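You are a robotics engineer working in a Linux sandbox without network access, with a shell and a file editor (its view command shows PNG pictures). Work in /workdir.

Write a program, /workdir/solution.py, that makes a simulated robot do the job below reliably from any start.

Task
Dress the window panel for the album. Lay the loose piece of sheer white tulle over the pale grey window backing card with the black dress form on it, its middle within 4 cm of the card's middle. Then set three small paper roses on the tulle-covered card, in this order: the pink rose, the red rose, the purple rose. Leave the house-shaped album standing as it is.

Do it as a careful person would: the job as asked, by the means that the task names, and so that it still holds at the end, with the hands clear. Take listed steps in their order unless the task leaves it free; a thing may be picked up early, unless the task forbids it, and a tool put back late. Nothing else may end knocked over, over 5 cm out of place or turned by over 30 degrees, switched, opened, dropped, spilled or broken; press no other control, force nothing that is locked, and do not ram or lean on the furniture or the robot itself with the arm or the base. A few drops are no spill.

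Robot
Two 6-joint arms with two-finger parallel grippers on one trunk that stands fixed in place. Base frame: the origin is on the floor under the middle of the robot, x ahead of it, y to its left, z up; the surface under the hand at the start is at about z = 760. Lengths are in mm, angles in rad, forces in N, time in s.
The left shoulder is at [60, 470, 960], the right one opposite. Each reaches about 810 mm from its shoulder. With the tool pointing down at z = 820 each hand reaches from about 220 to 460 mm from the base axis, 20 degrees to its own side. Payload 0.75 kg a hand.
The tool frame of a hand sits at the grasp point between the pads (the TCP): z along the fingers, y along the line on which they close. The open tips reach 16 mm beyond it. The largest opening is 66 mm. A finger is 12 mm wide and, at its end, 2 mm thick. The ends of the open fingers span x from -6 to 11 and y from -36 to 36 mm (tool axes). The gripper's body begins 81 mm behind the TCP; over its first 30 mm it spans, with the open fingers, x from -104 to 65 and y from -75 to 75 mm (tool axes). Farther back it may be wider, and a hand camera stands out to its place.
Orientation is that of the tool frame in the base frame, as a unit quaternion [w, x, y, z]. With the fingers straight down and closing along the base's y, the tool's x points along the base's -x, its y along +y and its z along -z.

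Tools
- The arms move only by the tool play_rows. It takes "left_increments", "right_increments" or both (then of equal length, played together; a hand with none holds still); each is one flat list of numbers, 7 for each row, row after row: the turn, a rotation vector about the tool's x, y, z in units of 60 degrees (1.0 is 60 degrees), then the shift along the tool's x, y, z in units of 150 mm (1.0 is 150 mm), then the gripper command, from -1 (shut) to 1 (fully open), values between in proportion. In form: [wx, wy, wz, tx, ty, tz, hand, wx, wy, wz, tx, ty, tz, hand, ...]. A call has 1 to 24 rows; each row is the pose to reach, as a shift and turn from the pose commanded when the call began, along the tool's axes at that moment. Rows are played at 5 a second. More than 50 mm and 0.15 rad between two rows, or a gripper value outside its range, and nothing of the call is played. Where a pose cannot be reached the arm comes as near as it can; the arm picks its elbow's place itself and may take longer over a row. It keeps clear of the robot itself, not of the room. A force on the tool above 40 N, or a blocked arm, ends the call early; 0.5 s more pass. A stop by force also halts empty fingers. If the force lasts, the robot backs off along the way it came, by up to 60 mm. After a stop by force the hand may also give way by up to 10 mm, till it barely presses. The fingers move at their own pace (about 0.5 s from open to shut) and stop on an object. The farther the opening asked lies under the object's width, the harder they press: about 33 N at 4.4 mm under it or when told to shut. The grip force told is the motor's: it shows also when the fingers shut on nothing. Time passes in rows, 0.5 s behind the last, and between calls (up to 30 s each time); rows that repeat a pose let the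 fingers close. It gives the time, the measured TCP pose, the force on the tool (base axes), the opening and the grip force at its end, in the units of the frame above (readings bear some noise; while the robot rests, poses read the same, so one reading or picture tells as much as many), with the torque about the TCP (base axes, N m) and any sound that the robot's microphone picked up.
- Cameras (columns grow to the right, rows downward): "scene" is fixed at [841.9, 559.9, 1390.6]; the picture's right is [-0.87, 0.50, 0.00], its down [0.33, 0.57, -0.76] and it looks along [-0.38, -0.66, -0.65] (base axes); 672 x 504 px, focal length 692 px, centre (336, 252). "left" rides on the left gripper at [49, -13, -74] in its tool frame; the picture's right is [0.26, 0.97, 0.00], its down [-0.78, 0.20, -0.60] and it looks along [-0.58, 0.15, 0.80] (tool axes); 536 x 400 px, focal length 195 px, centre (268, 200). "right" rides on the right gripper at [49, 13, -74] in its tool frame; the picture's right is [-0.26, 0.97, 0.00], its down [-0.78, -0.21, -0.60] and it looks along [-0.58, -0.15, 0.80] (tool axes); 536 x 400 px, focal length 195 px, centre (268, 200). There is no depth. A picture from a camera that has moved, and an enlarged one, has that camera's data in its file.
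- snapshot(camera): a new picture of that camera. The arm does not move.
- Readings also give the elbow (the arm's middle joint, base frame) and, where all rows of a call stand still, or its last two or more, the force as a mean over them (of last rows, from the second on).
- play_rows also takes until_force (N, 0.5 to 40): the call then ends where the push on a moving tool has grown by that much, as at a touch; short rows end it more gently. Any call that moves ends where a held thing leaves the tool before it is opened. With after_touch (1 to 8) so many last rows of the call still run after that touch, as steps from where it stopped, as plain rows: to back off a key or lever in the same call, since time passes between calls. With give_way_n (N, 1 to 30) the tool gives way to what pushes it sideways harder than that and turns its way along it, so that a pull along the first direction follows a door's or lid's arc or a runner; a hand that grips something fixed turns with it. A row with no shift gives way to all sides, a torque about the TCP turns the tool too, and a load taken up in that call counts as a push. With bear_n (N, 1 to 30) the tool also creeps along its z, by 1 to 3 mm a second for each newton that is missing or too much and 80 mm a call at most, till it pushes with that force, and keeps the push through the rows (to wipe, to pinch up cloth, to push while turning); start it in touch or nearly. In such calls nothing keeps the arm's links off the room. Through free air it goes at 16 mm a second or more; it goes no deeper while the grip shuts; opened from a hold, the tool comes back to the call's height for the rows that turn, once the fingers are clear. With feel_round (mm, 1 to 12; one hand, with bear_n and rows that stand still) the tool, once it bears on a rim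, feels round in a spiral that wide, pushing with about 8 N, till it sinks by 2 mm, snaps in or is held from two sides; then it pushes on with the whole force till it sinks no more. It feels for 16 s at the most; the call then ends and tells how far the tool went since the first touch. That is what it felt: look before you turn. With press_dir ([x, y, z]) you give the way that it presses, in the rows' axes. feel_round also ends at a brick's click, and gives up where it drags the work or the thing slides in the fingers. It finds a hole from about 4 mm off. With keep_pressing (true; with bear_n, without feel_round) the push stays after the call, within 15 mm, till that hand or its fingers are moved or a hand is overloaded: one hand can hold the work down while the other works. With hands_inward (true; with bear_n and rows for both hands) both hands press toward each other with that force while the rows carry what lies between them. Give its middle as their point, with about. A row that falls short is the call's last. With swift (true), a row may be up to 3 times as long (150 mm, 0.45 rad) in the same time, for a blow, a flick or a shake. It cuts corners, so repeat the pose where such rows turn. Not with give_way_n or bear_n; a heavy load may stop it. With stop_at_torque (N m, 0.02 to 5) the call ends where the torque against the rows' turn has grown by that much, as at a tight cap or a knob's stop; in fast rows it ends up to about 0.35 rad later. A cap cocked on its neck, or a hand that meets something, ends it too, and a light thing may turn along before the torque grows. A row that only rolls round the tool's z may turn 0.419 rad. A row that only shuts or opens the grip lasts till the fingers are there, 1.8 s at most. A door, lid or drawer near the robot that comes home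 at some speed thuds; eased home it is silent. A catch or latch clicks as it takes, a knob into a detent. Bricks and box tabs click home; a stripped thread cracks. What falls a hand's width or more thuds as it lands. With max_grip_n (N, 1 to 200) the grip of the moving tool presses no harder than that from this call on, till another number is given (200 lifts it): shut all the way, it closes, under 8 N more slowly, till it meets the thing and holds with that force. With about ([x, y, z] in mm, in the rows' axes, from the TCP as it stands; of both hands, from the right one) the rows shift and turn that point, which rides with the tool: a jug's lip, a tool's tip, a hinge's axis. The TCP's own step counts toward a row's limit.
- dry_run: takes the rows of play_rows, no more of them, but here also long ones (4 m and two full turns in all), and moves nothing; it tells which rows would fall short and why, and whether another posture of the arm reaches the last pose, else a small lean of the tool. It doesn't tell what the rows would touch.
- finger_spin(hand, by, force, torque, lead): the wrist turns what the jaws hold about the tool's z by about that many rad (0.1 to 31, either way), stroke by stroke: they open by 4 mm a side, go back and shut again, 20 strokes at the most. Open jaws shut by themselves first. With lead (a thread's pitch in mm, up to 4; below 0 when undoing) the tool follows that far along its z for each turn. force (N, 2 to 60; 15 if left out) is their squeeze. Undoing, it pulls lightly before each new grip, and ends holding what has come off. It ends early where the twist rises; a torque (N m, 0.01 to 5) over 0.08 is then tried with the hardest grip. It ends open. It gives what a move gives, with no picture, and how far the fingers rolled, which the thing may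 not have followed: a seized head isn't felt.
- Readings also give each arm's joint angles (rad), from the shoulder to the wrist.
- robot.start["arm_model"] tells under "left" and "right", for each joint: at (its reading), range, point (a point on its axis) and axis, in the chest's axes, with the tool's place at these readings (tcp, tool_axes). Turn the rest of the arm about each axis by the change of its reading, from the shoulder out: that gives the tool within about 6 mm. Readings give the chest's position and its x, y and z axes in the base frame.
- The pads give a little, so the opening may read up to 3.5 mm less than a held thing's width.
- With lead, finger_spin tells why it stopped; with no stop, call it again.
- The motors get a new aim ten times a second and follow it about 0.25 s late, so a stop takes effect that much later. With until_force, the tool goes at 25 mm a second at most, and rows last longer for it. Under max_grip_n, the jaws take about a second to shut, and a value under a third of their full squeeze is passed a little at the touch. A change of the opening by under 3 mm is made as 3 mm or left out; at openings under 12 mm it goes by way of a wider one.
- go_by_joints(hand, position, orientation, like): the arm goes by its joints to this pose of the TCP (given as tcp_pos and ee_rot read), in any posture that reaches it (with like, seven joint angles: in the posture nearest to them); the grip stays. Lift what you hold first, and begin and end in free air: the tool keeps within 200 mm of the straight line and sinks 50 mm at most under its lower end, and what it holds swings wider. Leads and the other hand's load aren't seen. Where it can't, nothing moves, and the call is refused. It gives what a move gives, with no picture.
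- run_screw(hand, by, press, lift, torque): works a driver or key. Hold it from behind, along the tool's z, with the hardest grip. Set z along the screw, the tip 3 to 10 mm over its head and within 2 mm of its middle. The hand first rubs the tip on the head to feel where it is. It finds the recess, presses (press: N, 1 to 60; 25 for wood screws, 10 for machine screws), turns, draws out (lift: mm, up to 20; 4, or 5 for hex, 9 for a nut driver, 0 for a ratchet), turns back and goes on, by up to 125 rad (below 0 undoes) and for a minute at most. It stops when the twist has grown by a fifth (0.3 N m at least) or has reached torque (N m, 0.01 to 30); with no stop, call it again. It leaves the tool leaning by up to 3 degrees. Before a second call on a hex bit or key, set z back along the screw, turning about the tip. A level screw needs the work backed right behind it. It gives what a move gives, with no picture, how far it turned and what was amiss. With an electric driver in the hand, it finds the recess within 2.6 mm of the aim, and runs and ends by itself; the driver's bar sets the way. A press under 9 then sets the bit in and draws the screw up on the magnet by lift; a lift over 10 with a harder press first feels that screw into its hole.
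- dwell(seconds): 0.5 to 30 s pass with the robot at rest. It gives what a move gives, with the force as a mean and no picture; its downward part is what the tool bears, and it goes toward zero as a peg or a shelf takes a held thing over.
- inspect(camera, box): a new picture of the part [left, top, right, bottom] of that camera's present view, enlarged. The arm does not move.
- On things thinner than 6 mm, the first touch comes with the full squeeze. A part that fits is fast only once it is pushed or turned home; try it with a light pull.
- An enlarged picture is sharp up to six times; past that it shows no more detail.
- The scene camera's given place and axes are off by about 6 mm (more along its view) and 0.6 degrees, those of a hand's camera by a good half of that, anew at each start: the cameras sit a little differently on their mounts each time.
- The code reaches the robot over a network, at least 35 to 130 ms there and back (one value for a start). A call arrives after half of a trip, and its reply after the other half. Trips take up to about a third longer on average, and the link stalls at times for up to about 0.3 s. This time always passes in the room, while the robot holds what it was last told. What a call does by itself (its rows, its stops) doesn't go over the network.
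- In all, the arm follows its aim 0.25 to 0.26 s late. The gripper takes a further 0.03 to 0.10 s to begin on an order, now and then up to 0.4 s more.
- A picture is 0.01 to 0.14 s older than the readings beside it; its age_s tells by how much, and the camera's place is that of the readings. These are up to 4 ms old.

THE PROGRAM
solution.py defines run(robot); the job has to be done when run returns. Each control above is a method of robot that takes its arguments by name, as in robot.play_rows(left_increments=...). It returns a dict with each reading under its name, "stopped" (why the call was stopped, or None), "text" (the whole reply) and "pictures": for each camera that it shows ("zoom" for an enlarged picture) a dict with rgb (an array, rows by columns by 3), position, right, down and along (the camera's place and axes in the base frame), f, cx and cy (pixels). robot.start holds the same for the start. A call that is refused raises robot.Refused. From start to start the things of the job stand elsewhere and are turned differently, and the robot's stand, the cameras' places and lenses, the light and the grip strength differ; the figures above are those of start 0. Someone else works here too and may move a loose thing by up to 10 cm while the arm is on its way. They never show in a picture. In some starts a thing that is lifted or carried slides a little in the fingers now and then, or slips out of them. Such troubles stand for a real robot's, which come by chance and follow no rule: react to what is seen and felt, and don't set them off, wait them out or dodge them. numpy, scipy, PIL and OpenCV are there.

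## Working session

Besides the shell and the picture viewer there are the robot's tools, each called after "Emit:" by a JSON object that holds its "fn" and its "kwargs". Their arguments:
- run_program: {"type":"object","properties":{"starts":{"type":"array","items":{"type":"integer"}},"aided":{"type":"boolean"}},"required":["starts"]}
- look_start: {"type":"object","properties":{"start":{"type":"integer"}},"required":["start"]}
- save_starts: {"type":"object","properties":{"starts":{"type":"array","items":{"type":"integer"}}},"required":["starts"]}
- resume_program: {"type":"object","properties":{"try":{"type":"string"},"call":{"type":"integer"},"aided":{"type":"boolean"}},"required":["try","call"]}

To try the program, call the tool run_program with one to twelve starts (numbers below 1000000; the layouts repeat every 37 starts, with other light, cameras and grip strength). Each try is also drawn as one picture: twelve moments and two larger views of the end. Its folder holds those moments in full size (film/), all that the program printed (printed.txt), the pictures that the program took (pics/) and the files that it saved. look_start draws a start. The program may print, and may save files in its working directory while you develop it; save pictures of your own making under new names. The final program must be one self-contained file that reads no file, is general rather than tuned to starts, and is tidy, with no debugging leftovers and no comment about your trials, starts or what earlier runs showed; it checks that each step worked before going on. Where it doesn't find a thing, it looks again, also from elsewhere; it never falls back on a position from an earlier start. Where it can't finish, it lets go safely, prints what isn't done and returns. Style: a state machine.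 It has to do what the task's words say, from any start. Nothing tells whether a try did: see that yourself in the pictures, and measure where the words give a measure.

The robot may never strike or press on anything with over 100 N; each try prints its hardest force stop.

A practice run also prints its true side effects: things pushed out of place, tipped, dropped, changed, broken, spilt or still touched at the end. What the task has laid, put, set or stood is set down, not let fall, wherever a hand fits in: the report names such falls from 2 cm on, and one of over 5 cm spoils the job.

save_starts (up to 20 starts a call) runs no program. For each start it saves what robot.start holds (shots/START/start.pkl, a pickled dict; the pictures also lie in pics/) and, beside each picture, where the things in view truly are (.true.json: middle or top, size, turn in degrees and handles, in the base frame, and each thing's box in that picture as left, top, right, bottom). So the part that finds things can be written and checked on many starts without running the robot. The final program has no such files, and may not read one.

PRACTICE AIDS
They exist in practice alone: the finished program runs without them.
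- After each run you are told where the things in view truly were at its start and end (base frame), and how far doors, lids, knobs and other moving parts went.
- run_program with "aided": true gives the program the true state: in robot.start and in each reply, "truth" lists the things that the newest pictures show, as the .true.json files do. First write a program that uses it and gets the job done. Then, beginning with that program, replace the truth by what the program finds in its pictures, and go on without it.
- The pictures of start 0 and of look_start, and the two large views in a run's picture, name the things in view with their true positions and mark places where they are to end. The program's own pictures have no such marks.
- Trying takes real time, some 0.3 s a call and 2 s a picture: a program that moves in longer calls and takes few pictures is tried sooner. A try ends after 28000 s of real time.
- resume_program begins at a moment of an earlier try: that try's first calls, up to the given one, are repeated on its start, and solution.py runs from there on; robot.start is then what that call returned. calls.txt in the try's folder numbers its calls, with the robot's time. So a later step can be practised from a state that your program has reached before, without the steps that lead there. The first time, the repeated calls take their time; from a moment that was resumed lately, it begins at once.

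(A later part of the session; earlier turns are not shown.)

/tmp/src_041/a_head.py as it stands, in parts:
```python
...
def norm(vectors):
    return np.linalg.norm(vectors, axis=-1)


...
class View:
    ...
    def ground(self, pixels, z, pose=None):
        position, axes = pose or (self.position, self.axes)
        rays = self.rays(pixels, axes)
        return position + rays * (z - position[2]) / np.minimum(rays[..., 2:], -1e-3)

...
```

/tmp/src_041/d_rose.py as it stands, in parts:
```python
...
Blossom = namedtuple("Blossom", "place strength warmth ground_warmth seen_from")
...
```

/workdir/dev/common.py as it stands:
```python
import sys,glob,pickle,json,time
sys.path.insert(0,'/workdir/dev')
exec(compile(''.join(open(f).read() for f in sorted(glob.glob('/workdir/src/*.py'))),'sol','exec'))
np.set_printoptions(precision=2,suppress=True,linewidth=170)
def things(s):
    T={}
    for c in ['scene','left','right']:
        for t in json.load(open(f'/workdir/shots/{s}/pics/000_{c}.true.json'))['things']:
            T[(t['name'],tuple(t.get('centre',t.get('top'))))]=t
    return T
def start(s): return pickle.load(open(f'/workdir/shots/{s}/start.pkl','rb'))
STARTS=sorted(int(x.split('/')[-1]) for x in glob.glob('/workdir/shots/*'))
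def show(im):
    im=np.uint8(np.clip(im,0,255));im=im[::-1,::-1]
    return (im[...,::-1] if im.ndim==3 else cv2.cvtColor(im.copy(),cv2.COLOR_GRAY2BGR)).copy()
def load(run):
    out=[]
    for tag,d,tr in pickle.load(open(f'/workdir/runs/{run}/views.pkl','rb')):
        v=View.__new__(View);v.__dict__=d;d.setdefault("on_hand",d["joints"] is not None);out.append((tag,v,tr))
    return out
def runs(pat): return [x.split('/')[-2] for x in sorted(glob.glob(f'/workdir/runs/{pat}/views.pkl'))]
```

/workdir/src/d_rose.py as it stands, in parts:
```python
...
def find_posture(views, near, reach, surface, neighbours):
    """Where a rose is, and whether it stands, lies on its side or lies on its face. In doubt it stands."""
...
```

```bash
cd /workdir && cat src/d_rose.py src/g_arm.py src/i_plan.py && cat dev/x5.py && cat dev/rlog.py && cat dev/build.sh dev/final.sh
```

```text
# ---------------------------------------------------------------- finding the roses

CLEAR_BLOSSOM = 0.2
PETAL_RINGS = [(-2.5, 6.0), (1.0, 10.0), (4.0, 6.0)]
CALYX_RINGS = [(-4.0, 8.5), (-2.5, 8.5)]
SIDE_TILT = np.radians(74)

Blossom = namedtuple("Blossom", "place strength warmth ground_warmth seen_from")
Posture = namedtuple("Posture", "place tilt facing score")


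def tints(colours):
    """How magenta and how warm colours are, whatever their brightness."""
    red, green, blue = np.moveaxis(np.log(colours + 10.0), -1, 0)
    return (red + blue) / 2 - green, red - blue


def clear_of(grid, blossoms, radius):
    return np.all([norm(grid.xy - blossom.place) > radius for blossom in blossoms], axis=0)


def find_blossoms(view, near, reach, surface=TABLE_Z):
    """Rose-sized spots that are more magenta than the table round them, the strongest first.

    A second round, blind to what the first has found, finds a paler rose that touches the red one.
    """
    grid = Grid(near, reach + 25, 2.0)
    colours, valid, _ = view.from_above(grid, surface + ROSE_Z)
    magenta = tints(masked_blur(colours, valid, 1.0))[0]
    blossoms, wanted = [], norm(grid.xy - near[:2]) < reach
    for _ in range(2):
        free = valid & clear_of(grid, blossoms, 13)
        contrast = np.float32((masked_blur(magenta, free, 2.0) - masked_blur(magenta, free, 7.0)) * free)
        peaks = (contrast > 0.04) & (contrast == cv2.dilate(contrast, disc(6))) & wanted
        blossoms = distinct(blossoms + [seen for place in grid.xy[peaks] if (seen := measure_blossom(view, place, surface, blossoms))])
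        wanted &= ~clear_of(grid, blossoms, 30)
    return blossoms


def distinct(sightings):
    """The clearest sighting of each blossom, the strongest first."""
    blossoms = []
    for blossom in sorted(sightings, key=lambda blossom: -blossom.strength):
        if all(norm(blossom.place - other.place) > 14 for other in blossoms):
            blossoms.append(blossom)
    return blossoms


def measure_blossom(view, place, surface, neighbours):
    grid = Grid(place, 34, 0.8)
    colours, valid, _ = view.from_above(grid, surface + ROSE_Z)
    valid &= clear_of(grid, neighbours, 13)
    magenta, warmth = tints(masked_blur(colours, valid, 1.5))
    sight = at_height(place, surface) - view.position
    along = sight[:2] / max(norm(sight[:2]), 1e-6)
    smear = min(2.5 * norm(sight[:2]) / abs(sight[2]), 8.0)
    for _ in range(5):
        offset = grid.xy - place
        radius = norm(offset - np.clip(offset @ along, -smear, smear)[..., None] * along)
        heart, rim = (radius < 6) & valid, (radius > 15) & (radius < 21) & valid
        if heart.sum() < 0.6 * (radius < 6).sum() or rim.sum() < 200:
            return None
        ground, busy_ground = np.percentile(magenta[rim], [40, 72])
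        body = np.clip((magenta - ground) / max(magenta[heart].mean() - ground, 1e-3) * 4 - 1, 0, 1)
        body *= valid & (radius < 13)
        place = place + (offset * body[..., None]).sum(axis=(0, 1)) / max(body.sum(), 1.0)
    strength = magenta[heart].mean() - busy_ground
    shade = tints(colours[heart].mean(axis=0))[1]
    part_of_neighbour = any(norm(place - other.place) < 35 and other.warmth - shade < 0.45 for other in neighbours)
    if strength < 0.1 or body.sum() * grid.step ** 2 < 150 or part_of_neighbour:
        return None
    return Blossom(place, strength, shade, np.median(warmth[rim]), view.position)


def rose_pattern(view, place, surface, tilt, facing, step):
    """How a rose that is tilted toward the facing would look in the view: 1 on its petals and -1 on its green calyx."""
    middle = at_height(place, surface + ROSE_HEIGHT / 2 * (1 + np.sin(tilt)))
    axes = turn([0, 0, facing]) @ turn([0, tilt, 0])
    circle = toward(np.radians(np.arange(0, 360, 15))).T
    shapes = []
    for rings in (PETAL_RINGS, CALYX_RINGS):
        points = middle + np.vstack([at_height(radius * circle, height) for height, radius in rings]) @ axes.T
        outline = view.ground(view.project(points), surface + ROSE_Z)[:, :2] - place
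        shapes.append(drawn(cv2.convexHull(np.float32(outline))[:, 0], 0.0, 20, step))
    petals, calyx = shapes
    return blur(petals - calyx + petals * calyx * np.sign(axes[:, 2] @ (view.position - middle)), 1.2)


def find_posture(views, near, reach, surface, neighbours):
    """Where a rose is, and whether it stands, lies on its side or lies on its face. In doubt it stands."""
    attitudes = [(0.0, 0.0), (np.pi, 0.0)] + [(SIDE_TILT, facing) for facing in np.radians(np.arange(0, 360, 15))]
    grid = Grid(near, reach + 22, 0.6 + reach / 150)
    matches = np.zeros((len(attitudes), grid.size, grid.size))
    for view in views:
        colours, valid, _ = view.from_above(grid, surface + ROSE_Z)
        magenta, valid = tints(colours)[0], valid & clear_of(grid, neighbours, 13)
        for total, attitude in zip(matches, attitudes):
            pattern = rose_pattern(view, near, surface, *attitude, grid.step)
            match = masked_match(magenta, valid, pattern, disc(len(pattern) // 2), 0.03, 0.5)
            total += (0.1 * match + 0.9 * cv2.dilate(match, disc(3))) * (norm(grid.xy - near) < reach) / len(views)
    note("  posture", [round(100 * x) for x in (matches[0].max(), matches[1].max(), matches[2:].max())])
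    matches[0] += 0.04
    best, *cell = np.unravel_index(matches.argmax(), matches.shape)
    return Posture(grid.place(cell), *attitudes[best], matches.max())


def confirms(blossom, other):
    """Only what lies on the table shows on the same spot of it when seen from two different places."""
    baseline = norm(blossom.seen_from - other.seen_from)
    return baseline > 50 and norm(blossom.place - other.place) < 6 + 0.03 * baseline


def colours_by_rank(blossoms):
    """Of the three roses the purple one looks coolest and the red one warmest. Empty unless three clearly differ."""
    for trio in combinations(blossoms[:4], 3):
        trio = sorted(trio, key=lambda blossom: blossom.warmth)
        if (np.diff([blossom.warmth for blossom in trio]) > [0.18, 0.28]).all():
            return dict(zip(("purple", "pink", "red"), trio))
    return {}


def colours_by_table(blossoms):
    """Less sure: beside the wood the red rose looks warmer, the purple one cooler and the pink one alike."""
    def colour(blossom):
        difference = blossom.warmth - blossom.ground_warmth
        return "red" if difference > 0.33 else "pink" if difference > -0.65 * blossom.strength else "purple"

    return {colour(blossom): blossom for blossom in sorted(blossoms, key=lambda blossom: blossom.strength)}


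TIP = np.array([2.5, 0.0, 16.0])
TIP_HALF_WIDTH = 6.0
ROWS_PER_CALL = 24


class Stance(namedtuple("Stance", "place height heading lean cant", defaults=[0.0])):
    """The fingertips' middle over the table, the z of their lowest edge, and how the fingers lean ahead and aside."""

    def pose(self):
        axes = turn(at_height(self.cant * toward(self.heading), 0)) @ tool_axes(self.heading, self.lean)
        return at_height(self.place, self.height + TIP_HALF_WIDTH * abs(np.sin(self.lean))) - axes @ TIP, axes

    def at(self, height):
        return self._replace(height=height)


def between(begin, end, shift, angle):
    """Poses after the first up to the second, no farther apart than the shift and the angle."""
    swing = turn_vector(begin[1].T @ end[1])
    count = int(max(1, np.ceil(norm(end[0] - begin[0]) / shift), np.ceil(norm(swing) / angle)))
    return [(begin[0] + part * (end[0] - begin[0]), begin[1] @ turn(part * swing))
            for part in np.arange(1, count + 1) / count]


class Arm:
    """One arm, moved by the true place of its fingertips, with the joints' errors and friction made up for."""

    def __init__(self, robot, side):
        self.robot, self.side = robot, side
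        self.linkage = Linkage(robot.start, side)
        self.joint_error = np.zeros(6)
        self.lead_trim = np.zeros((2, 6))
        self.asked_opening = FULL_OPENING
        self.take_in(robot.start)
        self.begin_afresh()
        camera = View(robot.start["pictures"][side])
        position, axes = self.reading
        self.mount = (camera.position - position) @ axes, axes.T @ camera.axes

    def take_in(self, reply):
        w, x, y, z = reply[self.side + "_ee_rot"]
        self.reading = np.array(reply[self.side + "_tcp_pos"], float), Rotation.from_quat([x, y, z, w]).as_matrix()
        self.joints = self.linkage.joints(*self.reading)
        self.opening = reply[self.side + "_gripper_width"]

    def begin_afresh(self):
        self.aim, self.planned, self.share = self.reading, self.joints, np.full(6, 0.5)

    @property
    def stance(self):
        return self.stance_of(self.joints)

    def stance_of(self, joints):
        position, axes = self.linkage.pose(joints + self.joint_error)
        tip = position + axes @ TIP
        heading, lean = np.arctan2(-axes[0, 1], axes[1, 1]), np.arctan2(-axes[2, 0], -axes[2, 2])
        return Stance(tip[:2], tip[2] - TIP_HALF_WIDTH * abs(np.sin(lean)), heading, lean, np.arcsin(axes[2, 1]))

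    def outward(self, place):
        return bearing(self.linkage.shoulder, place)

    def distance(self, places):
        return norm(places - self.linkage.shoulder[:2])

    def line(self, begin, end, pace):
        """Stances along a straight line, with the hand turning the way that its wrist allows."""
        ends = np.array([[*place, height, self.outward(place) + wrap(heading - self.outward(place)), lean, cant]
                         for place, height, heading, lean, cant in (begin, end)])
        change = ends[1] - ends[0]
        count = int(np.ceil(max(norm(change[:3]) / pace, norm(change[3:]) / 0.11, 1)))
        return [Stance(row[:2], *row[2:]) for row in np.linspace(*ends, count + 1)[1:]]

    def leads(self, joints):
        """How far each joint's aim has to lie ahead for the joint to turn backward, or forward."""
        lever = (self.linkage.upper * np.cos(joints[1]) + self.linkage.fore * np.cos(joints[1] + joints[2])) / 450
        backward = [-0.0025, 0.005 - 0.033 * lever, -0.011, -0.003, -0.006, -0.002]
        forward = [0.0025, 0.023 - 0.010 * lever, 0.007, 0.003, 0.003, 0.002]
        return np.array([backward, forward]) + self.lead_trim

    def learn_leads(self, before):
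        lead = self.linkage.joints(*self.aim) - self.joints
        for way, sign in enumerate((-1, 1)):
            slid = (self.share == way) & (sign * (self.joints - before) > 0.006)
            self.lead_trim[way] += 0.7 * slid * np.clip(lead - self.leads(self.joints)[way], -0.006, 0.006)
        self.lead_trim = np.clip(self.lead_trim, -0.012, 0.012)

    def play(self, aims, **options):
        """Play the aims (poses as the motors read them). False if the arm was stopped or fell short."""
        for first in range(0, len(aims), ROWS_PER_CALL):
            chunk = aims[first:first + ROWS_PER_CALL]
            origin, frame = self.aim
            rows = [np.r_[turn_vector(frame.T @ axes) / (np.pi / 3), (position - origin) @ frame / 150,
                          2 * self.asked_opening / FULL_OPENING - 1] for position, axes in chunk]
            reply = self.robot.play_rows(**{self.side + "_increments": np.ravel(rows).tolist()}, **options)
            self.take_in(reply)
            if reply["stopped"] or "out of reach" in reply["text"]:
                note("halted", reply["text"].split("\n")[-2:])
                self.begin_afresh()
                return False
            self.aim = chunk[-1]
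        return True

    def move(self, *stances, pace=30.0, in_free_air=True):
        """Go through the stances in straight lines at this pace (mm a row)."""
        before, aims = self.joints, [self.aim]
        for begin, end in zip((self.stance_of(self.planned),) + stances, stances):
            for stance in self.line(begin, end, pace):
                joints = self.linkage.joints(*stance.pose()) - self.joint_error
                backward, forward = self.leads(joints)
                self.share, self.planned = np.clip(self.share + (joints - self.planned) / 0.002, 0, 1), joints
                aims += between(aims[-1], self.linkage.pose(joints + backward + self.share * (forward - backward)), 48, 0.14)
        arrived = self.play(aims[1:] + aims[-1:])
        if arrived and in_free_air:
            self.learn_leads(before)
        note("   mv", np.r_[stance.place, stance.height], np.degrees(stance[2:]), "err", np.r_[self.stance.place - stance.place, self.stance.height - stance.height], self.opening)
        return arrived

    def grip(self, opening, force=200.0):
        """Move the fingers and wait till they are at rest."""
        self.asked_opening = opening
        for _ in range(5):
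            before = self.opening
            self.play([self.aim] * 3, max_grip_n=force)
            if min(abs(self.opening - before), abs(self.opening - opening)) < 0.6:
                return

    def lower(self, stance, surface, press=5.0):
        """Creep down till the fingertips are at the stance's height, or lag their aim by the press (mm) on the surface."""
        goal = max(stance.height, surface) + 10
        if not self.move(stance.at(goal), pace=6):
            return False
        stance = stance._replace(place=2 * stance.place - self.stance.place)
        least_lag = self.stance.height - goal
        while self.stance.height > stance.height + 0.7:
            goal -= np.clip(self.stance.height - stance.height, 1.5, 2.5)
            if not self.move(stance.at(goal), in_free_air=False):
                return False
            lag = self.stance.height - goal
            least_lag = max(min(least_lag, lag), -2.0)
            if lag - least_lag > (press if self.stance.height < surface + 3 else 11):
                return self.stance.height < surface + 6
        return True

    def ease(self, rise):
        planned = self.stance_of(self.planned)
        self.move(planned.at(planned.height + rise), in_free_air=False)


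# ---------------------------------------------------------------- keeping clear

STAND_CORNER = np.array([180.0, 600.0, 833.0])
ARM_FOOT = np.array([85.0, 980.0])
UNSEEN_AIR = np.array([690.0, 1100.0])
CLEAR_Z = 1030.0
CARRY_Z = TABLE_Z + 31
FREE_VIEW = np.radians(9)
UNSAFE = 25.0


def hand_skin(opening):
    """Points on the fingers, the gripper's body and its camera, in the tool frame."""
    depths = np.linspace(-16, 200, 19)
    thickness = np.interp(depths, [-16, 55, 111], [7, 20, 35])
    width = np.interp(depths, [-16, 55, 111, 200], [opening / 2 + 3, opening / 2 + 40, opening / 2 + 42, 35])
    points = [np.c_[2 + a * thickness, b * width, -depths] for a in (-1, 1) for b in (-1, 1)]
    bulges = ((-104, -95), (-104, -125), (-70, -85), (42, -66), (62, -70), (68, -88))
    return np.vstack(points + [[(x, y, z) for y in (-28, 28) for x, z in bulges]])


def outside(excess):
    """Signed distance from a box, given by how much points exceed each of its bounds."""
    return norm(np.maximum(excess, 0)) + np.minimum(excess.max(axis=-1), 0)


def rest(arm):
    """Straight up, over everything on the table, and aside."""
    arm.move(arm.stance.at(max(CLEAR_Z, arm.stance.height)), Stance(arm.linkage.shoulder[:2] + [270, 0], CLEAR_Z, 0.0, 0.0))


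class Planner:
    """Rates stances and ways by the joints' ranges and by the room left to the robot's stand and to tall things.

    The cameras don't cover the air high over the far part of the table, so that counts as taken.
    """

    def __init__(self, arm):
        self.arm = arm
        self.skin = hand_skin(44)
        self.tall_things = cKDTree(np.zeros((1, 3)))

    def avoid(self, clouds):
        points = without_strays(np.vstack([np.zeros((0, 3)), *clouds]))
        self.tall_things = cKDTree(np.vstack([np.zeros((1, 3)), points[points[:, 0] > STAND_CORNER[0] + 30]]))

    def cost(self, stance):
        linkage = self.arm.linkage
        position, axes = stance.pose()
        joints = linkage.joints(position, axes)
        _, dip, elbow, fore_roll, bend, roll = joints - self.arm.joint_error
        if not (-1.8 < dip < -0.19 and 0.35 < elbow < 2.8 and abs(fore_roll) < 1.9 and 0.25 < bend < 2.1 and abs(roll) < 2.95):
            return np.inf
        hand = position + self.skin @ axes.T
        to_stand = outside(np.c_[hand[:, 0], np.abs(hand[:, 1]), hand[:, 2]] - STAND_CORNER)
        out_and_up = np.c_[self.arm.distance(hand[:, :2]), hand[:, 2]]
        own_room = min(to_stand.min(), outside(out_and_up - ARM_FOOT).min())
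        if own_room < 10:
            return np.inf
        forearm = np.linspace(linkage.elbow(joints), position - linkage.hand * axes[:, 2], 6)
        room = min(self.tall_things.query(hand)[0].min(), self.tall_things.query(forearm)[0].min() - 35,
                   outside(UNSEEN_AIR - out_and_up).min())
        crowding = (max(0, 30 - own_room) / 10) ** 2 + (max(0, 70 - room) / 20) ** 2
        return crowding + (max(0, 0.75 - elbow) / 0.3) ** 2 + (max(0, 0.5 - bend) / 0.2) ** 2 + (fore_roll / 1.2) ** 2

    def way_cost(self, *stances):
        steps = [step for begin, end in zip(stances, stances[1:]) for step in self.arm.line(begin, end, 35)]
        return max(self.cost(step) for step in steps)

    def best_pair(self, takes, puts, mismatch):
        """Of (dislike, stance) options to take a thing and to put it down, the best two with a safe way between."""
        takes, puts = ([(cost, stance) for dislike, stance in options if np.isfinite(cost := dislike + self.cost(stance))]
                       for options in (takes, puts))
        pairs = sorted(((a + b + mismatch(take, put), take, put) for a, take in takes for b, put in puts), key=lambda pair: pair[0])
        best, least = None, UNSAFE
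        for cost, take, put in pairs[:60]:
            if cost < least and (total := cost + 0.5 * self.way_cost(take.at(CARRY_Z), put.at(CARRY_Z))) < least:
                best, least = (take, put), total
        note("  pair", least, best and np.degrees([best[0][2:], best[1][2:]]).ravel())
        return best

    def viewpoint(self, spot, height, heading, lean):
        """A stance, like the one asked for, from which the fingers leave the hand camera a free view of the spot."""
        options = []
        for tilt in np.radians(np.arange(0, 41, 5)):
            ahead, _, above = tool_axes(0, tilt) @ (self.arm.mount[0] - TIP)
            for off_middle in np.radians([0, 12, 24]):
                setback = ahead + (above + height - TABLE_Z) * np.tan(tilt + FREE_VIEW + off_middle)
                for swing in np.radians(np.arange(-180, 180, 20)):
                    dislike = 2 * swing ** 2 + 6 * (tilt - lean) ** 2 + 30 * off_middle ** 2
                    options.append((dislike, Stance(spot - setback * toward(heading + swing), height, heading + swing, tilt)))
        best, least = None, UNSAFE
        for dislike, stance in sorted(options, key=lambda option: option[0]):
            if dislike < least and (cost := dislike + self.cost(stance)) < least:
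                best, least = stance, cost
        return best

    def travel(self, goal):
        """Rise, cross over as low as is safe, and come down to the goal."""
        here = self.arm.stance
        lowest = max(min(here.height, goal.height), TABLE_Z + (50 if norm(goal.place - here.place) > 15 else 0))
        ways = [(here.at(max(level, here.height)), goal.at(max(level, goal.height)), goal)
                for level in (lowest, max(here.height, goal.height, TABLE_Z + 120), CLEAR_Z)]
        costs = [self.way_cost(*way) + 0.3 * rank for rank, way in enumerate(ways)]
        return min(costs) < UNSAFE and self.arm.move(*ways[int(np.argmin(costs))])

_done=Counter();_pr=Job.pick_rose;_rr=Job.right_rose;MOST_VISITS=40;_rng=np.random.default_rng();_todo=[]
def _best(s,opts):return min(((c+s.planner.cost(t),t) for c,t in opts),key=lambda k:k[0])
def pick_rose(s):
    if _done[s.colour]<2:
        _done[s.colour]+=1;n=_done[s.colour];seen=s.recognise(s.colour,find_blossoms(s.look_at(s.rose.place,TABLE_Z+60)[0],s.rose.place,130),12)
        if seen:s.note_rose(s.colour,seen.place)
        s.homes.setdefault(s.colour,s.rose.place)
        kind,where={('pink',1):('side','mat'),('pink',2):('flip','panel'),('red',1):('side','far'),('red',2):('side','panel'),('purple',1):('side','panel'),('purple',2):('flip',_rng.choice(['panel','mat']))}[s.colour,n]
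        note('NB',s.colour+'-'+kind+'-'+where);p=s.rose.place;q=s.free_spot();H=np.radians(np.arange(0,360,30))+_rng.random();want=np.radians(-74 if kind=='side' else 125)
        z=765 if kind=='side' else 850;_todo[:]=[where]
        a=_best(s,[(_rng.random()+3*l*np.sign(want),round_rose(p,761,h,l)) for h in H for l in np.radians(np.arange(-40,48,10))])[1]
        c,b=_best(s,[(_rng.random()+100*(l-a.lean-want)**2*(z<800),round_rose(x,z,h,l)) for x in (p,q) for h in H for l in np.radians(np.arange(-40,48,5) if z<800 else [85])])
        if c>UNSAFE:return s.pick_rose
        s.arm.grip(38);s.planner.travel(a.at(791))
        if s.lift_rose(a):
            s.arm.move(a.at(860));s.planner.travel(b.at(860))
            if z<800:s.arm.move(b.at(791));s.arm.lower(b,760)
            s.note_rose(s.colour,s.arm.stance.place);s.arm.grip(38);s.arm.move(s.arm.stance.at(870))
        return s.examine_rose
    _todo[:]=[]
    return _pr(s)
def right_rose(s):
    if not _todo:return _rr(s)
    where=_todo.pop();take,put=s.plan_rose();sh=s.arm.linkage.shoulder[:2]
    if where!='panel':
        x=sh+690*toward(s.arm.outward(s.homes['red'])) if where=='far' else s.card.middle+105*toward(s.card.angle+np.pi/2)
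        put=_best(s,[(0,round_rose(x,761,s.arm.outward(x),l)) for l in np.radians(np.arange(15,48,4))])[1]
    take=_best(s,[(3*_rng.random()+s.crowding(t),t) for t in [round_rose(s.rose.place,761,s.posture.facing+k*np.pi/2,put.lean) for k in range(4)]])[1]
    s.arm.grip(38)
    if s.planner.travel(take.at(791)) and s.lift_rose(take):
        s.carry_rose(put,4 if where=='panel' else 1)
        if where=='panel':s.upset.clear();return s.check_panel
    return s.examine_rose
Job.pick_rose=pick_rose;Job.right_rose=right_rose
import sys,glob,re
for f in sorted(glob.glob(f'/workdir/runs/{sys.argv[1]}/log.txt')):
    out=[];tr=[];sc=''
    for l in open(f):
        w=l.split();l=l.strip()
        if w[0]=='TRUE':tr=[eval(a)+[int(b)] for a,b in re.findall(r'rose (\[.*?\])/(\d+)',l)]
        elif w[0]=='posture':
            if st=='check_panel':out.append(l[8:].replace(' ',''))
            sc=l[8:].replace(' ','')
        elif w[0]=='lies':
            p,a=[eval(x) for x in re.findall(r'\[.*?\]',l)];t=min(tr,key=lambda t:(t[0]-p[0])**2+(t[1]-p[1])**2) if tr else [0,0,0,-1]
            d=((t[0]-p[0])**2+(t[1]-p[1])**2)**.5
            out.append('%s%d/%d%s'%(sc,a[0],t[3],' WRONG(%d)'%d if abs(a[0]-t[3])>25 or d>12 else ''))
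        elif w[0]=='STATE':
            st=w[1];x={'right_rose':'RIGHT','find_rose':'FIND','set_rose':'SET','pick_rose':'P','pinch_tulle':'PT'}.get(st)
            if x:out.append(x)
        elif w[0]=='pair' and st=='right_rose' and 'None' not in l:a=eval(l[l.index('['):]);out.append('(%d>%d)'%(a[1],a[4]))
        elif w[0]=='grip' and st=='right_rose':out.append('g'+w[1])
        elif w[0]=='halted':out.append('SLIP' if 'left the tool' in l else 'HALT[%s]'%l.split("', '")[-1][:70])
        elif w[0]=='NB':out.append('\n  '+w[1])
    print(f.split('/')[-2],' '.join(out),open(f.replace('log.txt','printed.txt')).read().strip()[-500:],'\n')
cd /workdir; cat src/*.py dev/devlog.py "$@" > solution.py; python -m py_compile solution.py
cd /workdir; cat src/*.py | grep -v '^ *note(' > solution.py; python -m py_compile solution.py && wc -l solution.py; grep -n 'peek\|note(\|truth\|pickle\|open(' solution.py
```

```bash
cd /workdir && cat src/a_head.py && diff /tmp/src_041/j_job.py src/j_job.py | grep '^<' | head -120; ls; ls dev
```

```text
"""Dress the window panel: lay the tulle over the card, then set the pink, red and purple roses on it."""
from collections import Counter, namedtuple
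from copy import copy
from itertools import combinations

import cv2
import numpy as np
from scipy.spatial import cKDTree
from scipy.spatial.transform import Rotation

TABLE_Z = 760.0
CARD_Z = TABLE_Z + 3.0
CARD_SIZE = np.array([92.0, 116.0])
TULLE_SIZE = np.array([82.0, 108.0])
ROSE_WIDTH = 20.5
ROSE_HEIGHT = 8.0
ROSE_Z = 5.5
ROSE_ORDER = ("pink", "red", "purple")
FULL_OPENING = 66.0


# ---------------------------------------------------------------- geometry

def turn(vector):
    return Rotation.from_rotvec(vector).as_matrix()


def turn_vector(matrix):
    return Rotation.from_matrix(matrix).as_rotvec()


def plane_turn(angle):
    return np.array([[np.cos(angle), -np.sin(angle)], [np.sin(angle), np.cos(angle)]])


def wrap(angle):
    return (angle + np.pi) % (2 * np.pi) - np.pi


def norm(vectors):
    return np.linalg.norm(vectors, axis=-1)


def toward(angle):
    return np.array([np.cos(angle), np.sin(angle)])


def bearing(origin, target):
    return np.arctan2(target[1] - origin[1], target[0] - origin[0])


def at_height(xy, z):
    xy = np.asarray(xy, float)[..., :2]
    return np.concatenate([xy, np.full(xy.shape[:-1] + (1,), float(z))], axis=-1)


def tool_axes(heading, lean):
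    """Fingers pointing down and leaning toward the heading, with a level closing line."""
    return turn([0, 0, heading]) @ turn([0, -lean, 0]) @ np.diag([-1.0, 1.0, -1.0])


def blur(image, sigma):
    return cv2.GaussianBlur(np.float32(image), (0, 0), sigma)


def masked_blur(image, mask, sigma):
    weight = np.float32(mask)
    total = np.maximum(blur(weight, sigma), 1e-4)
    if image.ndim == 3:
        weight, total = weight[..., None], total[..., None]
    return blur(image * weight, sigma) / total


def disc(radius):
    size = 2 * int(round(radius)) + 1
    return cv2.getStructuringElement(cv2.MORPH_ELLIPSE, (size, size))


def grow(mask, radius):
    return cv2.dilate(np.uint8(mask), disc(radius)) > 0


class Grid:
    """A square raster on the table: rows run along the base's x, columns along its y."""

    def __init__(self, centre, half, step):
        self.step = step
        self.size = 2 * int(round(half / step)) + 1
        self.origin = np.asarray(centre, float)[:2] - step * (self.size // 2)
        self.xy = self.place(np.moveaxis(np.indices((self.size, self.size)), 0, -1))

    def place(self, cell):
        return self.origin + self.step * np.asarray(cell, float)

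    def cell(self, xy):
        return (np.asarray(xy, float)[..., :2] - self.origin) / self.step


class View:
    """A picture with its camera. `hidden` marks the pixels that show the robot itself."""

    def __init__(self, picture):
        self.rgb = np.ascontiguousarray(picture["rgb"])
        self.position = np.array(picture["position"], float)
        axes = np.array([picture["right"], picture["down"], picture["along"]], float).T
        self.axes = Rotation.from_matrix(axes).as_matrix()
        self.focal = float(picture["f"])
        self.centre = np.array([picture["cx"], picture["cy"]], float) - 0.5
        self.hidden = np.zeros(self.rgb.shape[:2], bool)

    def project(self, points, pose=None):
        position, axes = pose or (self.position, self.axes)
        local = (np.asarray(points, float) - position) @ axes
        return self.centre + self.focal * local[..., :2] / np.maximum(local[..., 2:], 1e-2)

    def rays(self, pixels, axes=None):
        local = at_height((np.asarray(pixels, float) - self.centre) / self.focal, 1.0)
        return local @ (self.axes if axes is None else axes).T

    def ground(self, pixels, z, pose=None):
        position, axes = pose or (self.position, self.axes)
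        rays = self.rays(pixels, axes)
        return position + rays * (z - position[2]) / np.minimum(rays[..., 2:], -1e-3)

    def from_above(self, grid, z):
        """The picture redrawn on the grid: colours, where they are valid, and mm per pixel."""
        pixels = np.float32(np.clip(self.project(at_height(grid.xy, z)), -1e4, 1e4))
        along_x, along_y = (np.gradient(pixels, axis=axis) / grid.step for axis in (0, 1))
        area = np.abs(along_x[..., 0] * along_y[..., 1] - along_x[..., 1] * along_y[..., 0])
        coarseness = np.maximum(norm(along_x), norm(along_y)) / np.maximum(area, 1e-6)
        colours = cv2.remap(blur(self.rgb, 0.6), pixels, None, cv2.INTER_LINEAR)
        valid = cv2.remap(np.uint8(~self.hidden) * 255, pixels, None, cv2.INTER_LINEAR) == 255
        return colours, valid, coarseness
< RIGHTING = [(1.0, -42), (12.0, 48)]
<         self.colour = None
<         return self.find_overturned_rose
< 
<     def find_overturned_rose(self):
<         for height, reach in ((CLEAR_Z, 150), (TABLE_Z + 90, 20)):
<             views = self.look_at(self.rose.place, height)
<             place = find_calyx(views[0], self.rose.place, reach) if views else None
<             if place is None:
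<                 raise Unfinished("the %s rose is lost" % self.colour)
<             self.note_rose(self.colour, place)
<         return self.right_rose
< 
<     def right_rose(self):
<         """A rose that fell on its face is turned onto its rim, from where it tips onto its base."""
<         def dislike(stroke):
<             body = place + np.outer([-120, 140], toward(stroke[0].heading))
<             over_panel = depth_inside(body, self.card, CARD_SIZE).max() > -40
<             return self.planner.way_cost(*stroke) + self.crowding(stroke[0]) + 5 * over_panel
< 
<         place, surface = self.rose.place, self.surface_at(self.rose.place)
<         take, put = min(([Stance(place - 5 * toward(heading), surface + height, heading, np.radians(lean)) for height, lean in RIGHTING]
<                          for heading in np.radians(np.arange(0, 360, 15))), key=dislike)
<         self.arm.grip(ROSE_OPENING)
<         if dislike([take, put]) > UNSAFE or not self.planner.travel(take.at(CARRY_Z)):
<             raise Unfinished("the %s rose can't be turned upright" % self.colour)
<         if self.arm.lower(take, surface):
<             self.close_on_rose()
<         if self.holds_rose() and self.arm.move(take.at(CARRY_Z), put.at(CARRY_Z), pace=8):
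<             self.arm.lower(put, put.height)
<         note("  stroke", self.arm.opening, np.degrees(take.heading), self.arm.stance.height, peek())
<         self.arm.grip(ROSE_OPENING)
<         note("  stroke", peek())
<         return self.find_rose
<         def round_rose(place, height, heading, lean):
<             return Stance(place + 7 * np.sin(lean) * toward(heading), height, heading, lean)
< 
<         if self.arm.lower(take, take.height - 1):
<             self.close_on_rose()
<         if self.arm.move(take.at(CARRY_Z), pace=8) and self.holds_rose():
<             return self.set_rose
<         return self.pick_rose
<     def close_on_rose(self):
<         """Shut gently; where the fingertips rub on the table, ease them off it."""
<         for _ in range(5):
<                 return
<     def set_rose(self):
<         """The rose is let go just over the springy tulle, which can jump away if it is pressed."""
<         take, put = self.transfer
<         gap = (1 if self.going_home else 8) + 11 * abs(np.sin(put.lean - take.lean))
<             self.arm.lower((put if arrived else self.arm.stance).at(put.height + gap), put.height)
<         return self.check_panel if arrived or self.by_panel(self.rose) else self.find_rose
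<         """See where the tulle and the roses on it lie now."""
<         missing = []
<         for colour in [colour for colour, rose in self.roses.items() if self.by_panel(rose)]:
<             else:
<                 missing.append(colour)
<         if missing:
<             self.colour = missing[0]
<             return self.find_rose
__pycache__
dev
pics
runs
shots
solution.py
src
start0
005_start0.png
005_start37.png
an1.py
an2.py
an3.py
an4.py
brief.py
build.sh
common.py
devlog.py
e1.py
e2.py
e3.py
e4.py
e5.py
e6.py
e_prep.py
ed.py
edlib.py
final.sh
fl.py
lg.py
lib0.py
m1.png
m2.png
mont.py
old_g_arm.py
order.py
poses11.pkl
poses15.pkl
poses21.pkl
pstat.py
rlog.py
seq.py
sol_013.py
summ.py
t_alb.py
t_att.py
t_ba.py
t_card.py
t_chk.py
t_ev.py
t_ev2.py
t_gauge.py
t_h.py
t_lag.py
t_lamp.py
t_lead.py
t_model.py
t_out.py
t_out2.py
t_out3.py
t_out4.py
t_out5.py
t_pan.py
t_plat.py
t_reg.py
t_rose0.py
t_rose1.py
t_rose2.py
t_rs.py
t_st.py
t_tips.py
t_tul0.py
t_tul1.py
t_tul2.py
t_tul3.py
t_two.py
t_v.py
t_veil.py
t_wood.py
tl.py
unused.py
v.py
x.sh
x1.py
x2.py
x3.py
x4.py
x5.py
x6.py
x7.py
x8.py
```

```bash
cd /workdir && ls runs | tail -20 && python dev/rlog.py '045*' | cut -c1-900 && grep -n -A14 'STATE right_rose' runs/045_start161/log.txt | cut -c1-220 | sed -n 30,75p
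```

```text
041_start154
042_start155
042_start156
042_start157
042_start158
042_start159
042_start160
042_start161
042_start162
042_start163
042_start164
042_start165
042_start166
043_start158
044_start146
044_start147
044_start161
045_start155
045_start161
045_start164
045_start155 PT P 
  pink-side-mat [51,34,82]74/74 [53,12,81]74/74 RIGHT (23>23) g6.5 [33,85,34]180/180 [10,80,27]180/180 RIGHT (48>-42) g30.8 g18.8 [90,26,77]0/0 [88,7,66]0/0 P 
  pink-flip-panel [25,86,31]180/180 [12,81,28]180/180 RIGHT (23>23) g17.7 [0,87,38] [37,88,35]180/163 [6,88,29]180/163 RIGHT (48>-42) g1.5 [82,29,79]0/7 [83,7,69]0/7 P SET [81,0,67] P SET PT P SET [80,0,65] P 
  red-side-far P 
  red-side-panel P [85,37,77]0/0 [86,38,64]0/0 P Not done: set the red rose, set the purple rose (the red rose is out of reach). 

045_start161 PT P 
  pink-side-mat [57,33,84]74/74 [55,13,80]74/74 RIGHT (19>23) g18.7 [68,23,84]74/74 [59,18,82]74/74 RIGHT (-22>48) g18.4 [84,36,77]0/0 [86,7,67]0/0 P 
  pink-flip-panel [23,87,31]180/180 [9,87,26]180/180 RIGHT (19>23) g18.5 [0,88,31] [35,89,35]180/175 [8,88,27]180/175 RIGHT (-42>48) [35,89,35]180/175 [6,88,27]180/175 RIGHT (-42>48) [35,89,35]180/175 [6,88,27]180/175 RIGHT (-42>48) [36,89,35]180/175 [6,88,27]180/175 RIGHT (-42>48) [35,89,35]180/175 [6,88,27]180/175 RIGHT (-42>48) [35,89,35]180/175 [5,88,27]180/175 RIGHT (-42>48) [36,89,36]180/175 [6,88,27]180/175 RIGHT (-42>48) [36,88,35]180/175 [6,88,27]180/175 RIGHT (-42>48) [35,89,35]180/175 [6,88,27]180/175 RIGHT (-42>48) [36,89,35]180/175 [6,88,27]180/175 RIGHT (-42>48) [36,89,36]180/175 [6,88,27]180/175 RIGHT (-42>48) [35,89,35]180/175 [6,88,27]180/175 RIGHT (-42>48) [35,89,35]180/175 [7,88,27]180/175 RIGHT (-42>48) [35,89,36]180/175 [6,88,27]180/175 RIGHT (-42>48) [36,88,35]180/175 [6,88,27]180/175 RIGHT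 (-42>48) [36,89,35]180/175 [7,88,27]180/175 RIGHT (-42>48) [35,89,36]180/175

045_start164 PT P 
  pink-side-mat [62,18,80]74/74 [56,12,78]74/74 RIGHT (23>23) g6.4 [23,88,33]180/180 [10,87,26]180/180 RIGHT (-42>48) g18.4 [88,33,74]0/0 [87,5,64]0/0 P 
  pink-flip-panel [87,34,75]0/0 [87,6,63]0/0 P SET [84,0,77] P 
  red-side-far [53,35,85]74/74 WRONG(12) [54,13,84]74/74 RIGHT (19>23) g6.4 [91,33,81]0/0 [93,5,67]0/0 P 
  red-side-panel [50,33,82]74/74 [54,11,83]74/74 RIGHT (19>23) g19.1 [83,3,77] [51,1,61] [50,24,60]74/66 WRONG(12) FIND Not done: set the red rose, set the purple rose (the red rose is lost). 

147-   mv [400.9, 226.1, 773.0] [-180.0, 48.0, 0.0] err [1.9, -1.4, 1.0] 18.2
148-   mv [399.0, 227.5, 770.5] [-180.0, 48.0, 0.0] err [2.4, -1.4, 1.4] 18.2
--
196:STATE right_rose
197-  pair 0.47 [285.0, 19.0, 0.0, -47.2, 23.0, 0.0]
198-   mv [401.0, 221.6, 791.0] [90.0, 23.0, 0.0] err [-0.6, -0.2, -0.7] 37.6
199-   mv [401.0, 221.6, 771.0] [90.0, 23.0, 0.0] err [-1.0, -0.5, -0.6] 37.6
200-   mv [402.0, 222.2, 768.5] [90.0, 23.0, 0.0] err [-1.6, -0.1, -1.6] 37.6
201-   mv [402.0, 222.2, 766.0] [90.0, 23.0, 0.0] err [-0.8, -1.0, -0.4] 37.6
202-   mv [402.0, 222.2, 763.5] [90.0, 23.0, 0.0] err [0.0, -1.4, 0.2] 37.6
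203-   mv [402.0, 222.2, 761.0] [90.0, 23.0, 0.0] err [-0.2, -0.9, 0.4] 37.4
204-  grip 18.5 761.48
205-   mv [401.0, 221.6, 791.0] [90.0, 23.0, 0.0] err [0.7, -0.9, 0.1] 18.2
206-   mv [466.8, 52.1, 791.0] [-47.2, 23.0, 0.0] err [-2.2, 1.2, -2.7] 18.2
207-   mv [466.8, 52.1, 778.0] [-47.2, 23.0, 0.0] err [-1.4, 1.3, -2.1] 18.2
208-   mv [468.2, 50.8, 775.5] [-47.2, 23.0, 0.0] err [-0.5, -0.6, -0.8] 18.2
209-   mv [468.2, 50.8, 773.0] [-47.2, 23.0, 0.0] err [-0.1, -0.7, 0.2] 18.2
210-   mv [468.2, 50.8, 770.5] [-47.2, 23.0, 0.0] err [0.8, -1.3, 0.9] 18.2
--
233:STATE right_rose
234-  pair -0.86 [210.0, -42.0, 0.0, 180.0, 48.0, 0.0]
235-STATE examine_rose
236-   mv [455.0, 83.3, 910.0] [-68.6, 15.0, 0.0] err [-1.1, 0.7, -2.1] 38.0
237-   mv [436.5, 65.3, 910.0] [-22.8, 15.0, 0.0] err [-0.0, 0.7, -0.6] 66.1
238-  posture [35, 89, 35]
239-  lies [467.0, 52.5] [180.0, 0.0] 0.89 2
240-   mv [480.3, 55.2, 815.0] [11.6, 10.0, 0.0] err [-1.1, -0.1, -0.5] 66.1
241-   mv [476.5, 42.8, 815.0] [-45.7, 10.0, 0.0] err [0.0, -0.5, -1.3] 66.1
242-   mv [464.0, 39.3, 815.0] [-103.0, 10.0, 0.0] err [-0.5, 0.2, -0.7] 66.1
243-  posture [6, 88, 27]
244-  lies [467.0, 52.5] [180.0, 0.0] 0.88 3
245:STATE right_rose
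246-  pair -0.86 [210.0, -42.0, 0.0, 180.0, 48.0, 0.0]
247-STATE examine_rose
248-   mv [455.0, 83.3, 910.0] [-68.6, 15.0, 0.0] err [0.4, 1.7, 0.1] 38.0
249-   mv [436.5, 65.3, 910.0] [-22.8, 15.0, 0.0] err [-0.5, 0.4, -0.9] 66.1
250-  posture [35, 89, 35]
251-  lies [467.0, 52.5] [180.0, 0.0] 0.89 2
252-   mv [480.3, 55.2, 815.0] [11.6, 10.0, 0.0] err [-0.4, 0.0, -1.0] 66.1
253-   mv [476.5, 42.8, 815.0] [-45.7, 10.0, 0.0] err [0.0, -1.7, 1.3] 66.1
254-   mv [464.0, 39.3, 815.0] [-103.0, 10.0, 0.0] err [-0.1, 0.4, 0.2] 66.1
255-  posture [6, 88, 27]
256-  lies [467.0, 52.5] [180.0, 0.0] 0.88 3
257:STATE right_rose
258-  pair -0.86 [210.0, -42.0, 0.0, 180.0, 48.0, 0.0]
259-STATE examine_rose
```

```bash
cd /workdir && cat dev/devlog.py && cat dev/t_att.py | head -40; ls runs/045_start164; tail -60 runs/045_start164/log.txt | cut -c1-200 | grep -v '   mv' | head -40; cat dev/edlib.py
```

```text
import pickle
np.set_printoptions(precision=1,suppress=True,linewidth=200)
_LOG=open('log.txt','w');_KEEP=[];_LEADS=[];_ST=[''];_TR=[None];_JOB=[]
def _f(x):
    if isinstance(x,(float,np.floating)):return round(float(x),2)
    if isinstance(x,np.ndarray):return np.round(x.astype(float),1).tolist()
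    if isinstance(x,(list,tuple)):return [_f(y) for y in x]
    if isinstance(x,dict):return {k:_f(v) for k,v in x.items()}
    return x
def note(*a):
    if a[0]=='STATE':_ST[0]=a[1]
    print(*[_f(x) for x in a],file=_LOG,flush=True)
def _truth(tr):
    o=[]
    for t in tr or []:
        if t['name']=='tulle piece':
            C=np.array(t['own_corners']);d=C[0]+C[3]-C[1]-C[2];o.insert(0,'tulle %s top %.0f open %.2f rot %.0f'%(t['centre'],t['top_z'],t['lies_open'],np.degrees(np.arctan2(-d[0],d[1]))))
        if t['name']=='paper rose':o.append('rose %s/%s'%(t['centre'],t['tilt']))
        if t['name']=='window backing' and 'centre' in t:o.append('card %s'%t['centre'][:2])
    return '; '.join(o).replace('.0','')
def peek():
    if _TR[0] is not None:_JOB[0].eyes.hand()
    return ''
class _Spy:
    def __init__(s,r): s.r=r;s.start=r.start;s.Refused=r.Refused;s.said=''
    def __getattr__(s,n):
        def f(**k):
            r=getattr(s.r,n)(**k)
            if n in('snapshot','inspect') and 'truth' in r:
                _TR[0]=r['truth'];t=_truth(r['truth'])
                if t!=s.said:s.said=t;note('    TRUE',t)
            return r
        return f
_adopt=Eyes.adopt
def _adopt2(s,p,on_hand=False):
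    v=_adopt(s,p,on_hand);_KEEP.append((_ST[0]+('' if on_hand else '_z'),s,v,_TR[0]));return v
Eyes.adopt=_adopt2
_ll=Arm.learn_leads
def _ll2(s,before):
    _LEADS.append((s.side,before,s.joints,s.linkage.joints(*s.aim),s.share,s.planned));_ll(s,before)
Arm.learn_leads=_ll2
def run(robot):
    _JOB.append(Job(_Spy(robot)))
    try:_JOB[0].run()
    finally:
        pickle.dump([(tag,E.correct(v).__dict__,tr) for tag,E,v,tr in _KEEP],open('views.pkl','wb'));pickle.dump(_LEADS,open('leads.pkl','wb'))
from common import *
import common
LAST=[]
common.note=lambda *a:LAST.append(a[1:])
def pic(f):
    d=json.load(open(f+'.json'));d['rgb']=cv2.imread(f+'.png')[...,::-1];return View(d)
if __name__=='__main__':
    for n,x,y in [('141_left',280,84),('144_left',278,135),('155_left',280,93),('157_left',277,144),('178_left',255,91),('179_zoom',311,234)]:
        v=pic('/workdir/runs/042_start158/pics/'+n);p=v.ground([x,y],766)[:2]
        t=time.time();rose_attitude([v],p,760,[]);print(n,LAST[-1],round(time.time()-t,2))
    R={}
    for r in runs('0[234]*'):
        if r[:3] in('020','021','022','023'):continue
        for tag,v,tr in load(r):
            if tag not in('pick_rose','check_panel','check_panel_z'):continue
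            T=[x for x in tr or [] if x['name']=='paper rose']
            for x in T:
                c=np.array(x['centre'])
                if x['tilt']>15 or c[2]>771 or (tag=='pick_rose' and norm(c-v.position)>200) or (tag!='pick_rose' and c[2]<766):continue
                B=find_blossoms(v,c[:2],50,c[2]-4);b=[b for b in B if norm(b.place-c[:2])<12]
                if not b:continue
                rose_attitude([v],b[0].place,c[2]-4,[o for o in B if o is not b[0]]);s=LAST[-1][1]
                R.setdefault(tag,[]).append((s[0]-s[2],s[0],round(b[0].warmth,1),r))
    for k,x in R.items():print(k,len(x),np.percentile([y[0] for y in x],[0,2,10,50,90]),sorted(x)[:5])
calls.txt
film
film.png
leads.pkl
log.txt
pics
printed.txt
solution.py
views.pkl
  grip 19.1 759.9
    TRUE tulle [463, -29, 768] top 782 open 0.99 rot 6; rose [449, -3, 768]/4; rose [454, -32, 777]/72; rose [478, 306, 764]/0; card [467, -28]
  release 19.1 767.04 
STATE check_panel
    TRUE tulle [464, -29, 766] top 779 open 10 rot 7; rose [449, -3, 768]/4; rose [456, -29, 772]/66; rose [478, 306, 764]/0; card [467, -28]
  card [[[557.0, -293.0], 2.14, 0.75]] [[456.0, -27.0], 0.0, 0.9]
  check [437.1, -2.1] [[437.4, -2.1], 0.23, 0.23, -0.01]
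  check [443.1, -33.5] None
  posture [83, 3, 77]
  posture [51, 1, 61]
  tulle [[450.0, -28.5], 0.17, 1.45] off card 6.18
STATE choose_step
STATE examine_rose
  posture [50, 24, 60]
  lies [443.1, -28.1] [74.0, 300.0] 0.6 2
STATE find_rose
  rose? [443.1, -33.5] [[[438.4, -3.0], 0.19, 0.21, -0.01]] []
  rose? [458.5, -14.1] [[[438.4, -3.1], 0.19, 0.22, -0.01]] []
  rose? [454.8, 0.3] [[[438.4, -3.9], 0.18, 0.2, -0.01]] []
    TRUE tulle [464, -29, 766] top 779 open 10 rot 7; rose [449, -3, 768]/4; rose [456, -29, 772]/66; rose [478, 306, 764]/0
  rose? [484.8, 312.2] [[[466.1, 305.1], 0.3, -0.19, 0.28]] []
    TRUE tulle [464, -29, 766] top 779 open 10 rot 7; rose [449, -3, 768]/4; rose [456, -29, 772]/66; rose [478, 306, 764]/0; card [467, -28]
  rose? [476.0, -27.0] [[[438.5, -3.5], 0.2, 0.21, -0.01]] []
  rose? [276.0, -27.0] [[[440.2, -3.0], 0.16, 0.19, -0.01]] []
  rose? [476.0, 173.0] [[[466.5, 305.3], 0.31, -0.19, 0.27], [[437.2, -5.8], 0.17, 0.19, -0.01]] []
  rose? [276.0, -227.0] [] []
  rose? [276.0, 173.0] [] []
    TRUE tulle [464, -29, 766] top 779 open 10 rot 7; rose [449, -3, 768]/4; rose [456, -29, 772]/66; rose [478, 306, 764]/0
  rose? [676.0, 173.0] [] []
  rose? [476.0, 373.0] [[[466.1, 304.7], 0.29, -0.19, 0.29]] []
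  rose? [276.0, 373.0] [] []
  rose? [676.0, 373.0] [] [[[791.8, 475.3], 0.14], [[761.0, 479.7], 0.12]]
def sub(f,a,b):
    s=open(f).read();assert s.count(a)==1,(f,a,s.count(a));open(f,'w').write(s.replace(a,b))
def between(f,a,b,new):
    s=open(f).read();i=s.index(a);j=s.index(b,i);open(f,'w').write(s[:i]+new+s[j:])
```

```bash
cd /workdir && cat dev/common.py && cat > dev/t_fp.py <<'E'
from common import *
import common
common.note=lambda *a:None
rng=np.random.default_rng(0);R=[]
for r in runs('04[45]*'):
    V=[(v,tr) for tag,v,tr in load(r) if tag=='examine_rose' and v.position[2]>960]
    for (a,tr),(b,_) in list(zip(V[::2],V[1::2]))[:5]:
        if norm(a.position-b.position)>120:continue
        c=a.ground(a.centre+[0,-30],760)[:2]
        nb=[];sc=[]
        for k in range(4):
            p=find_posture([a,b],c,110,760,nb);sc.append((round(p.score,2),int(np.degrees(p.tilt))))
            nb+=[Blossom(p.place+d,0,0,0,0) for d in np.array([[4,0],[-4,0],[0,4],[0,-4]])]
            if p.score<0.56:break
        print(r,sc,flush=True)
E
cd dev && timeout 500 python t_fp.py
```

```text
import sys,glob,pickle,json,time
sys.path.insert(0,'/workdir/dev')
exec(compile(''.join(open(f).read() for f in sorted(glob.glob('/workdir/src/*.py'))),'sol','exec'))
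np.set_printoptions(precision=2,suppress=True,linewidth=170)
def things(s):
    T={}
    for c in ['scene','left','right']:
        for t in json.load(open(f'/workdir/shots/{s}/pics/000_{c}.true.json'))['things']:
            T[(t['name'],tuple(t.get('centre',t.get('top'))))]=t
    return T
def start(s): return pickle.load(open(f'/workdir/shots/{s}/start.pkl','rb'))
STARTS=sorted(int(x.split('/')[-1]) for x in glob.glob('/workdir/shots/*'))
def show(im):
    im=np.uint8(np.clip(im,0,255));im=im[::-1,::-1]
    return (im[...,::-1] if im.ndim==3 else cv2.cvtColor(im.copy(),cv2.COLOR_GRAY2BGR)).copy()
def load(run):
    out=[]
    for tag,d,tr in pickle.load(open(f'/workdir/runs/{run}/views.pkl','rb')):
        v=View.__new__(View);v.__dict__=d;d.setdefault("on_hand",d["joints"] is not None);out.append((tag,v,tr))
    return out
def runs(pat): return [x.split('/')[-2] for x in sorted(glob.glob(f'/workdir/runs/{pat}/views.pkl'))]
044_start146 [(np.float64(0.41), 180)]
044_start146 [(np.float64(0.87), 180), (np.float64(0.43), 180)]
044_start146 [(np.float64(0.86), 180), (np.float64(0.48), 180)]
044_start146 [(np.float64(0.9), 0), (np.float64(0.4), 180)]
044_start146 [(np.float64(0.84), 74), (np.float64(0.38), 74)]
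044_start147 [(np.float64(0.69), 74), (np.float64(0.33), 74)]
044_start147 [(np.float64(0.86), 0), (np.float64(0.31), 180)]
044_start147 [(np.float64(0.83), 180), (np.float64(0.31), 74)]
044_start147 [(np.float64(0.9), 0), (np.float64(0.33), 180)]
044_start147 [(np.float64(0.84), 74), (np.float64(0.3), 0)]
044_start161 [(np.float64(0.94), 0), (np.float64(0.89), 0), (np.float64(0.42), 180)]
044_start161 [(np.float64(0.91), 0), (np.float64(0.47), 0)]
045_start155 [(np.float64(0.76), 74), (np.float64(0.47), 0)]
045_start155 [(np.float64(0.5), 74)]
045_start155 [(np.float64(0.95), 0), (np.float64(0.49), 0)]
045_start155 [(np.float64(0.8), 180), (np.float64(0.48), 0)]
045_start155 [(np.float64(0.85), 180), (np.float64(0.43), 0)]
045_start161 [(np.float64(0.68), 74), (np.float64(0.44), 0)]
045_start161 [(np.float64(0.74), 74), (np.float64(0.4), 0)]
045_start161 [(np.float64(0.89), 0), (np.float64(0.48), 0)]
045_start161 [(np.float64(0.84), 180), (np.float64(0.46), 180)]
045_start161 [(np.float64(0.82), 180), (np.float64(0.37), 74)]
045_start164 [(np.float64(0.91), 0), (np.float64(0.71), 74), (np.float64(0.35), 180)]
045_start164 [(np.float64(0.92), 0), (np.float64(0.85), 180), (np.float64(0.33), 180)]
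045_start164 [(np.float64(0.93), 0), (np.float64(0.4), 180)]
045_start164 [(np.float64(0.91), 0), (np.float64(0.4), 180)]
045_start164 [(np.float64(0.66), 74), (np.float64(0.45), 0)]
```

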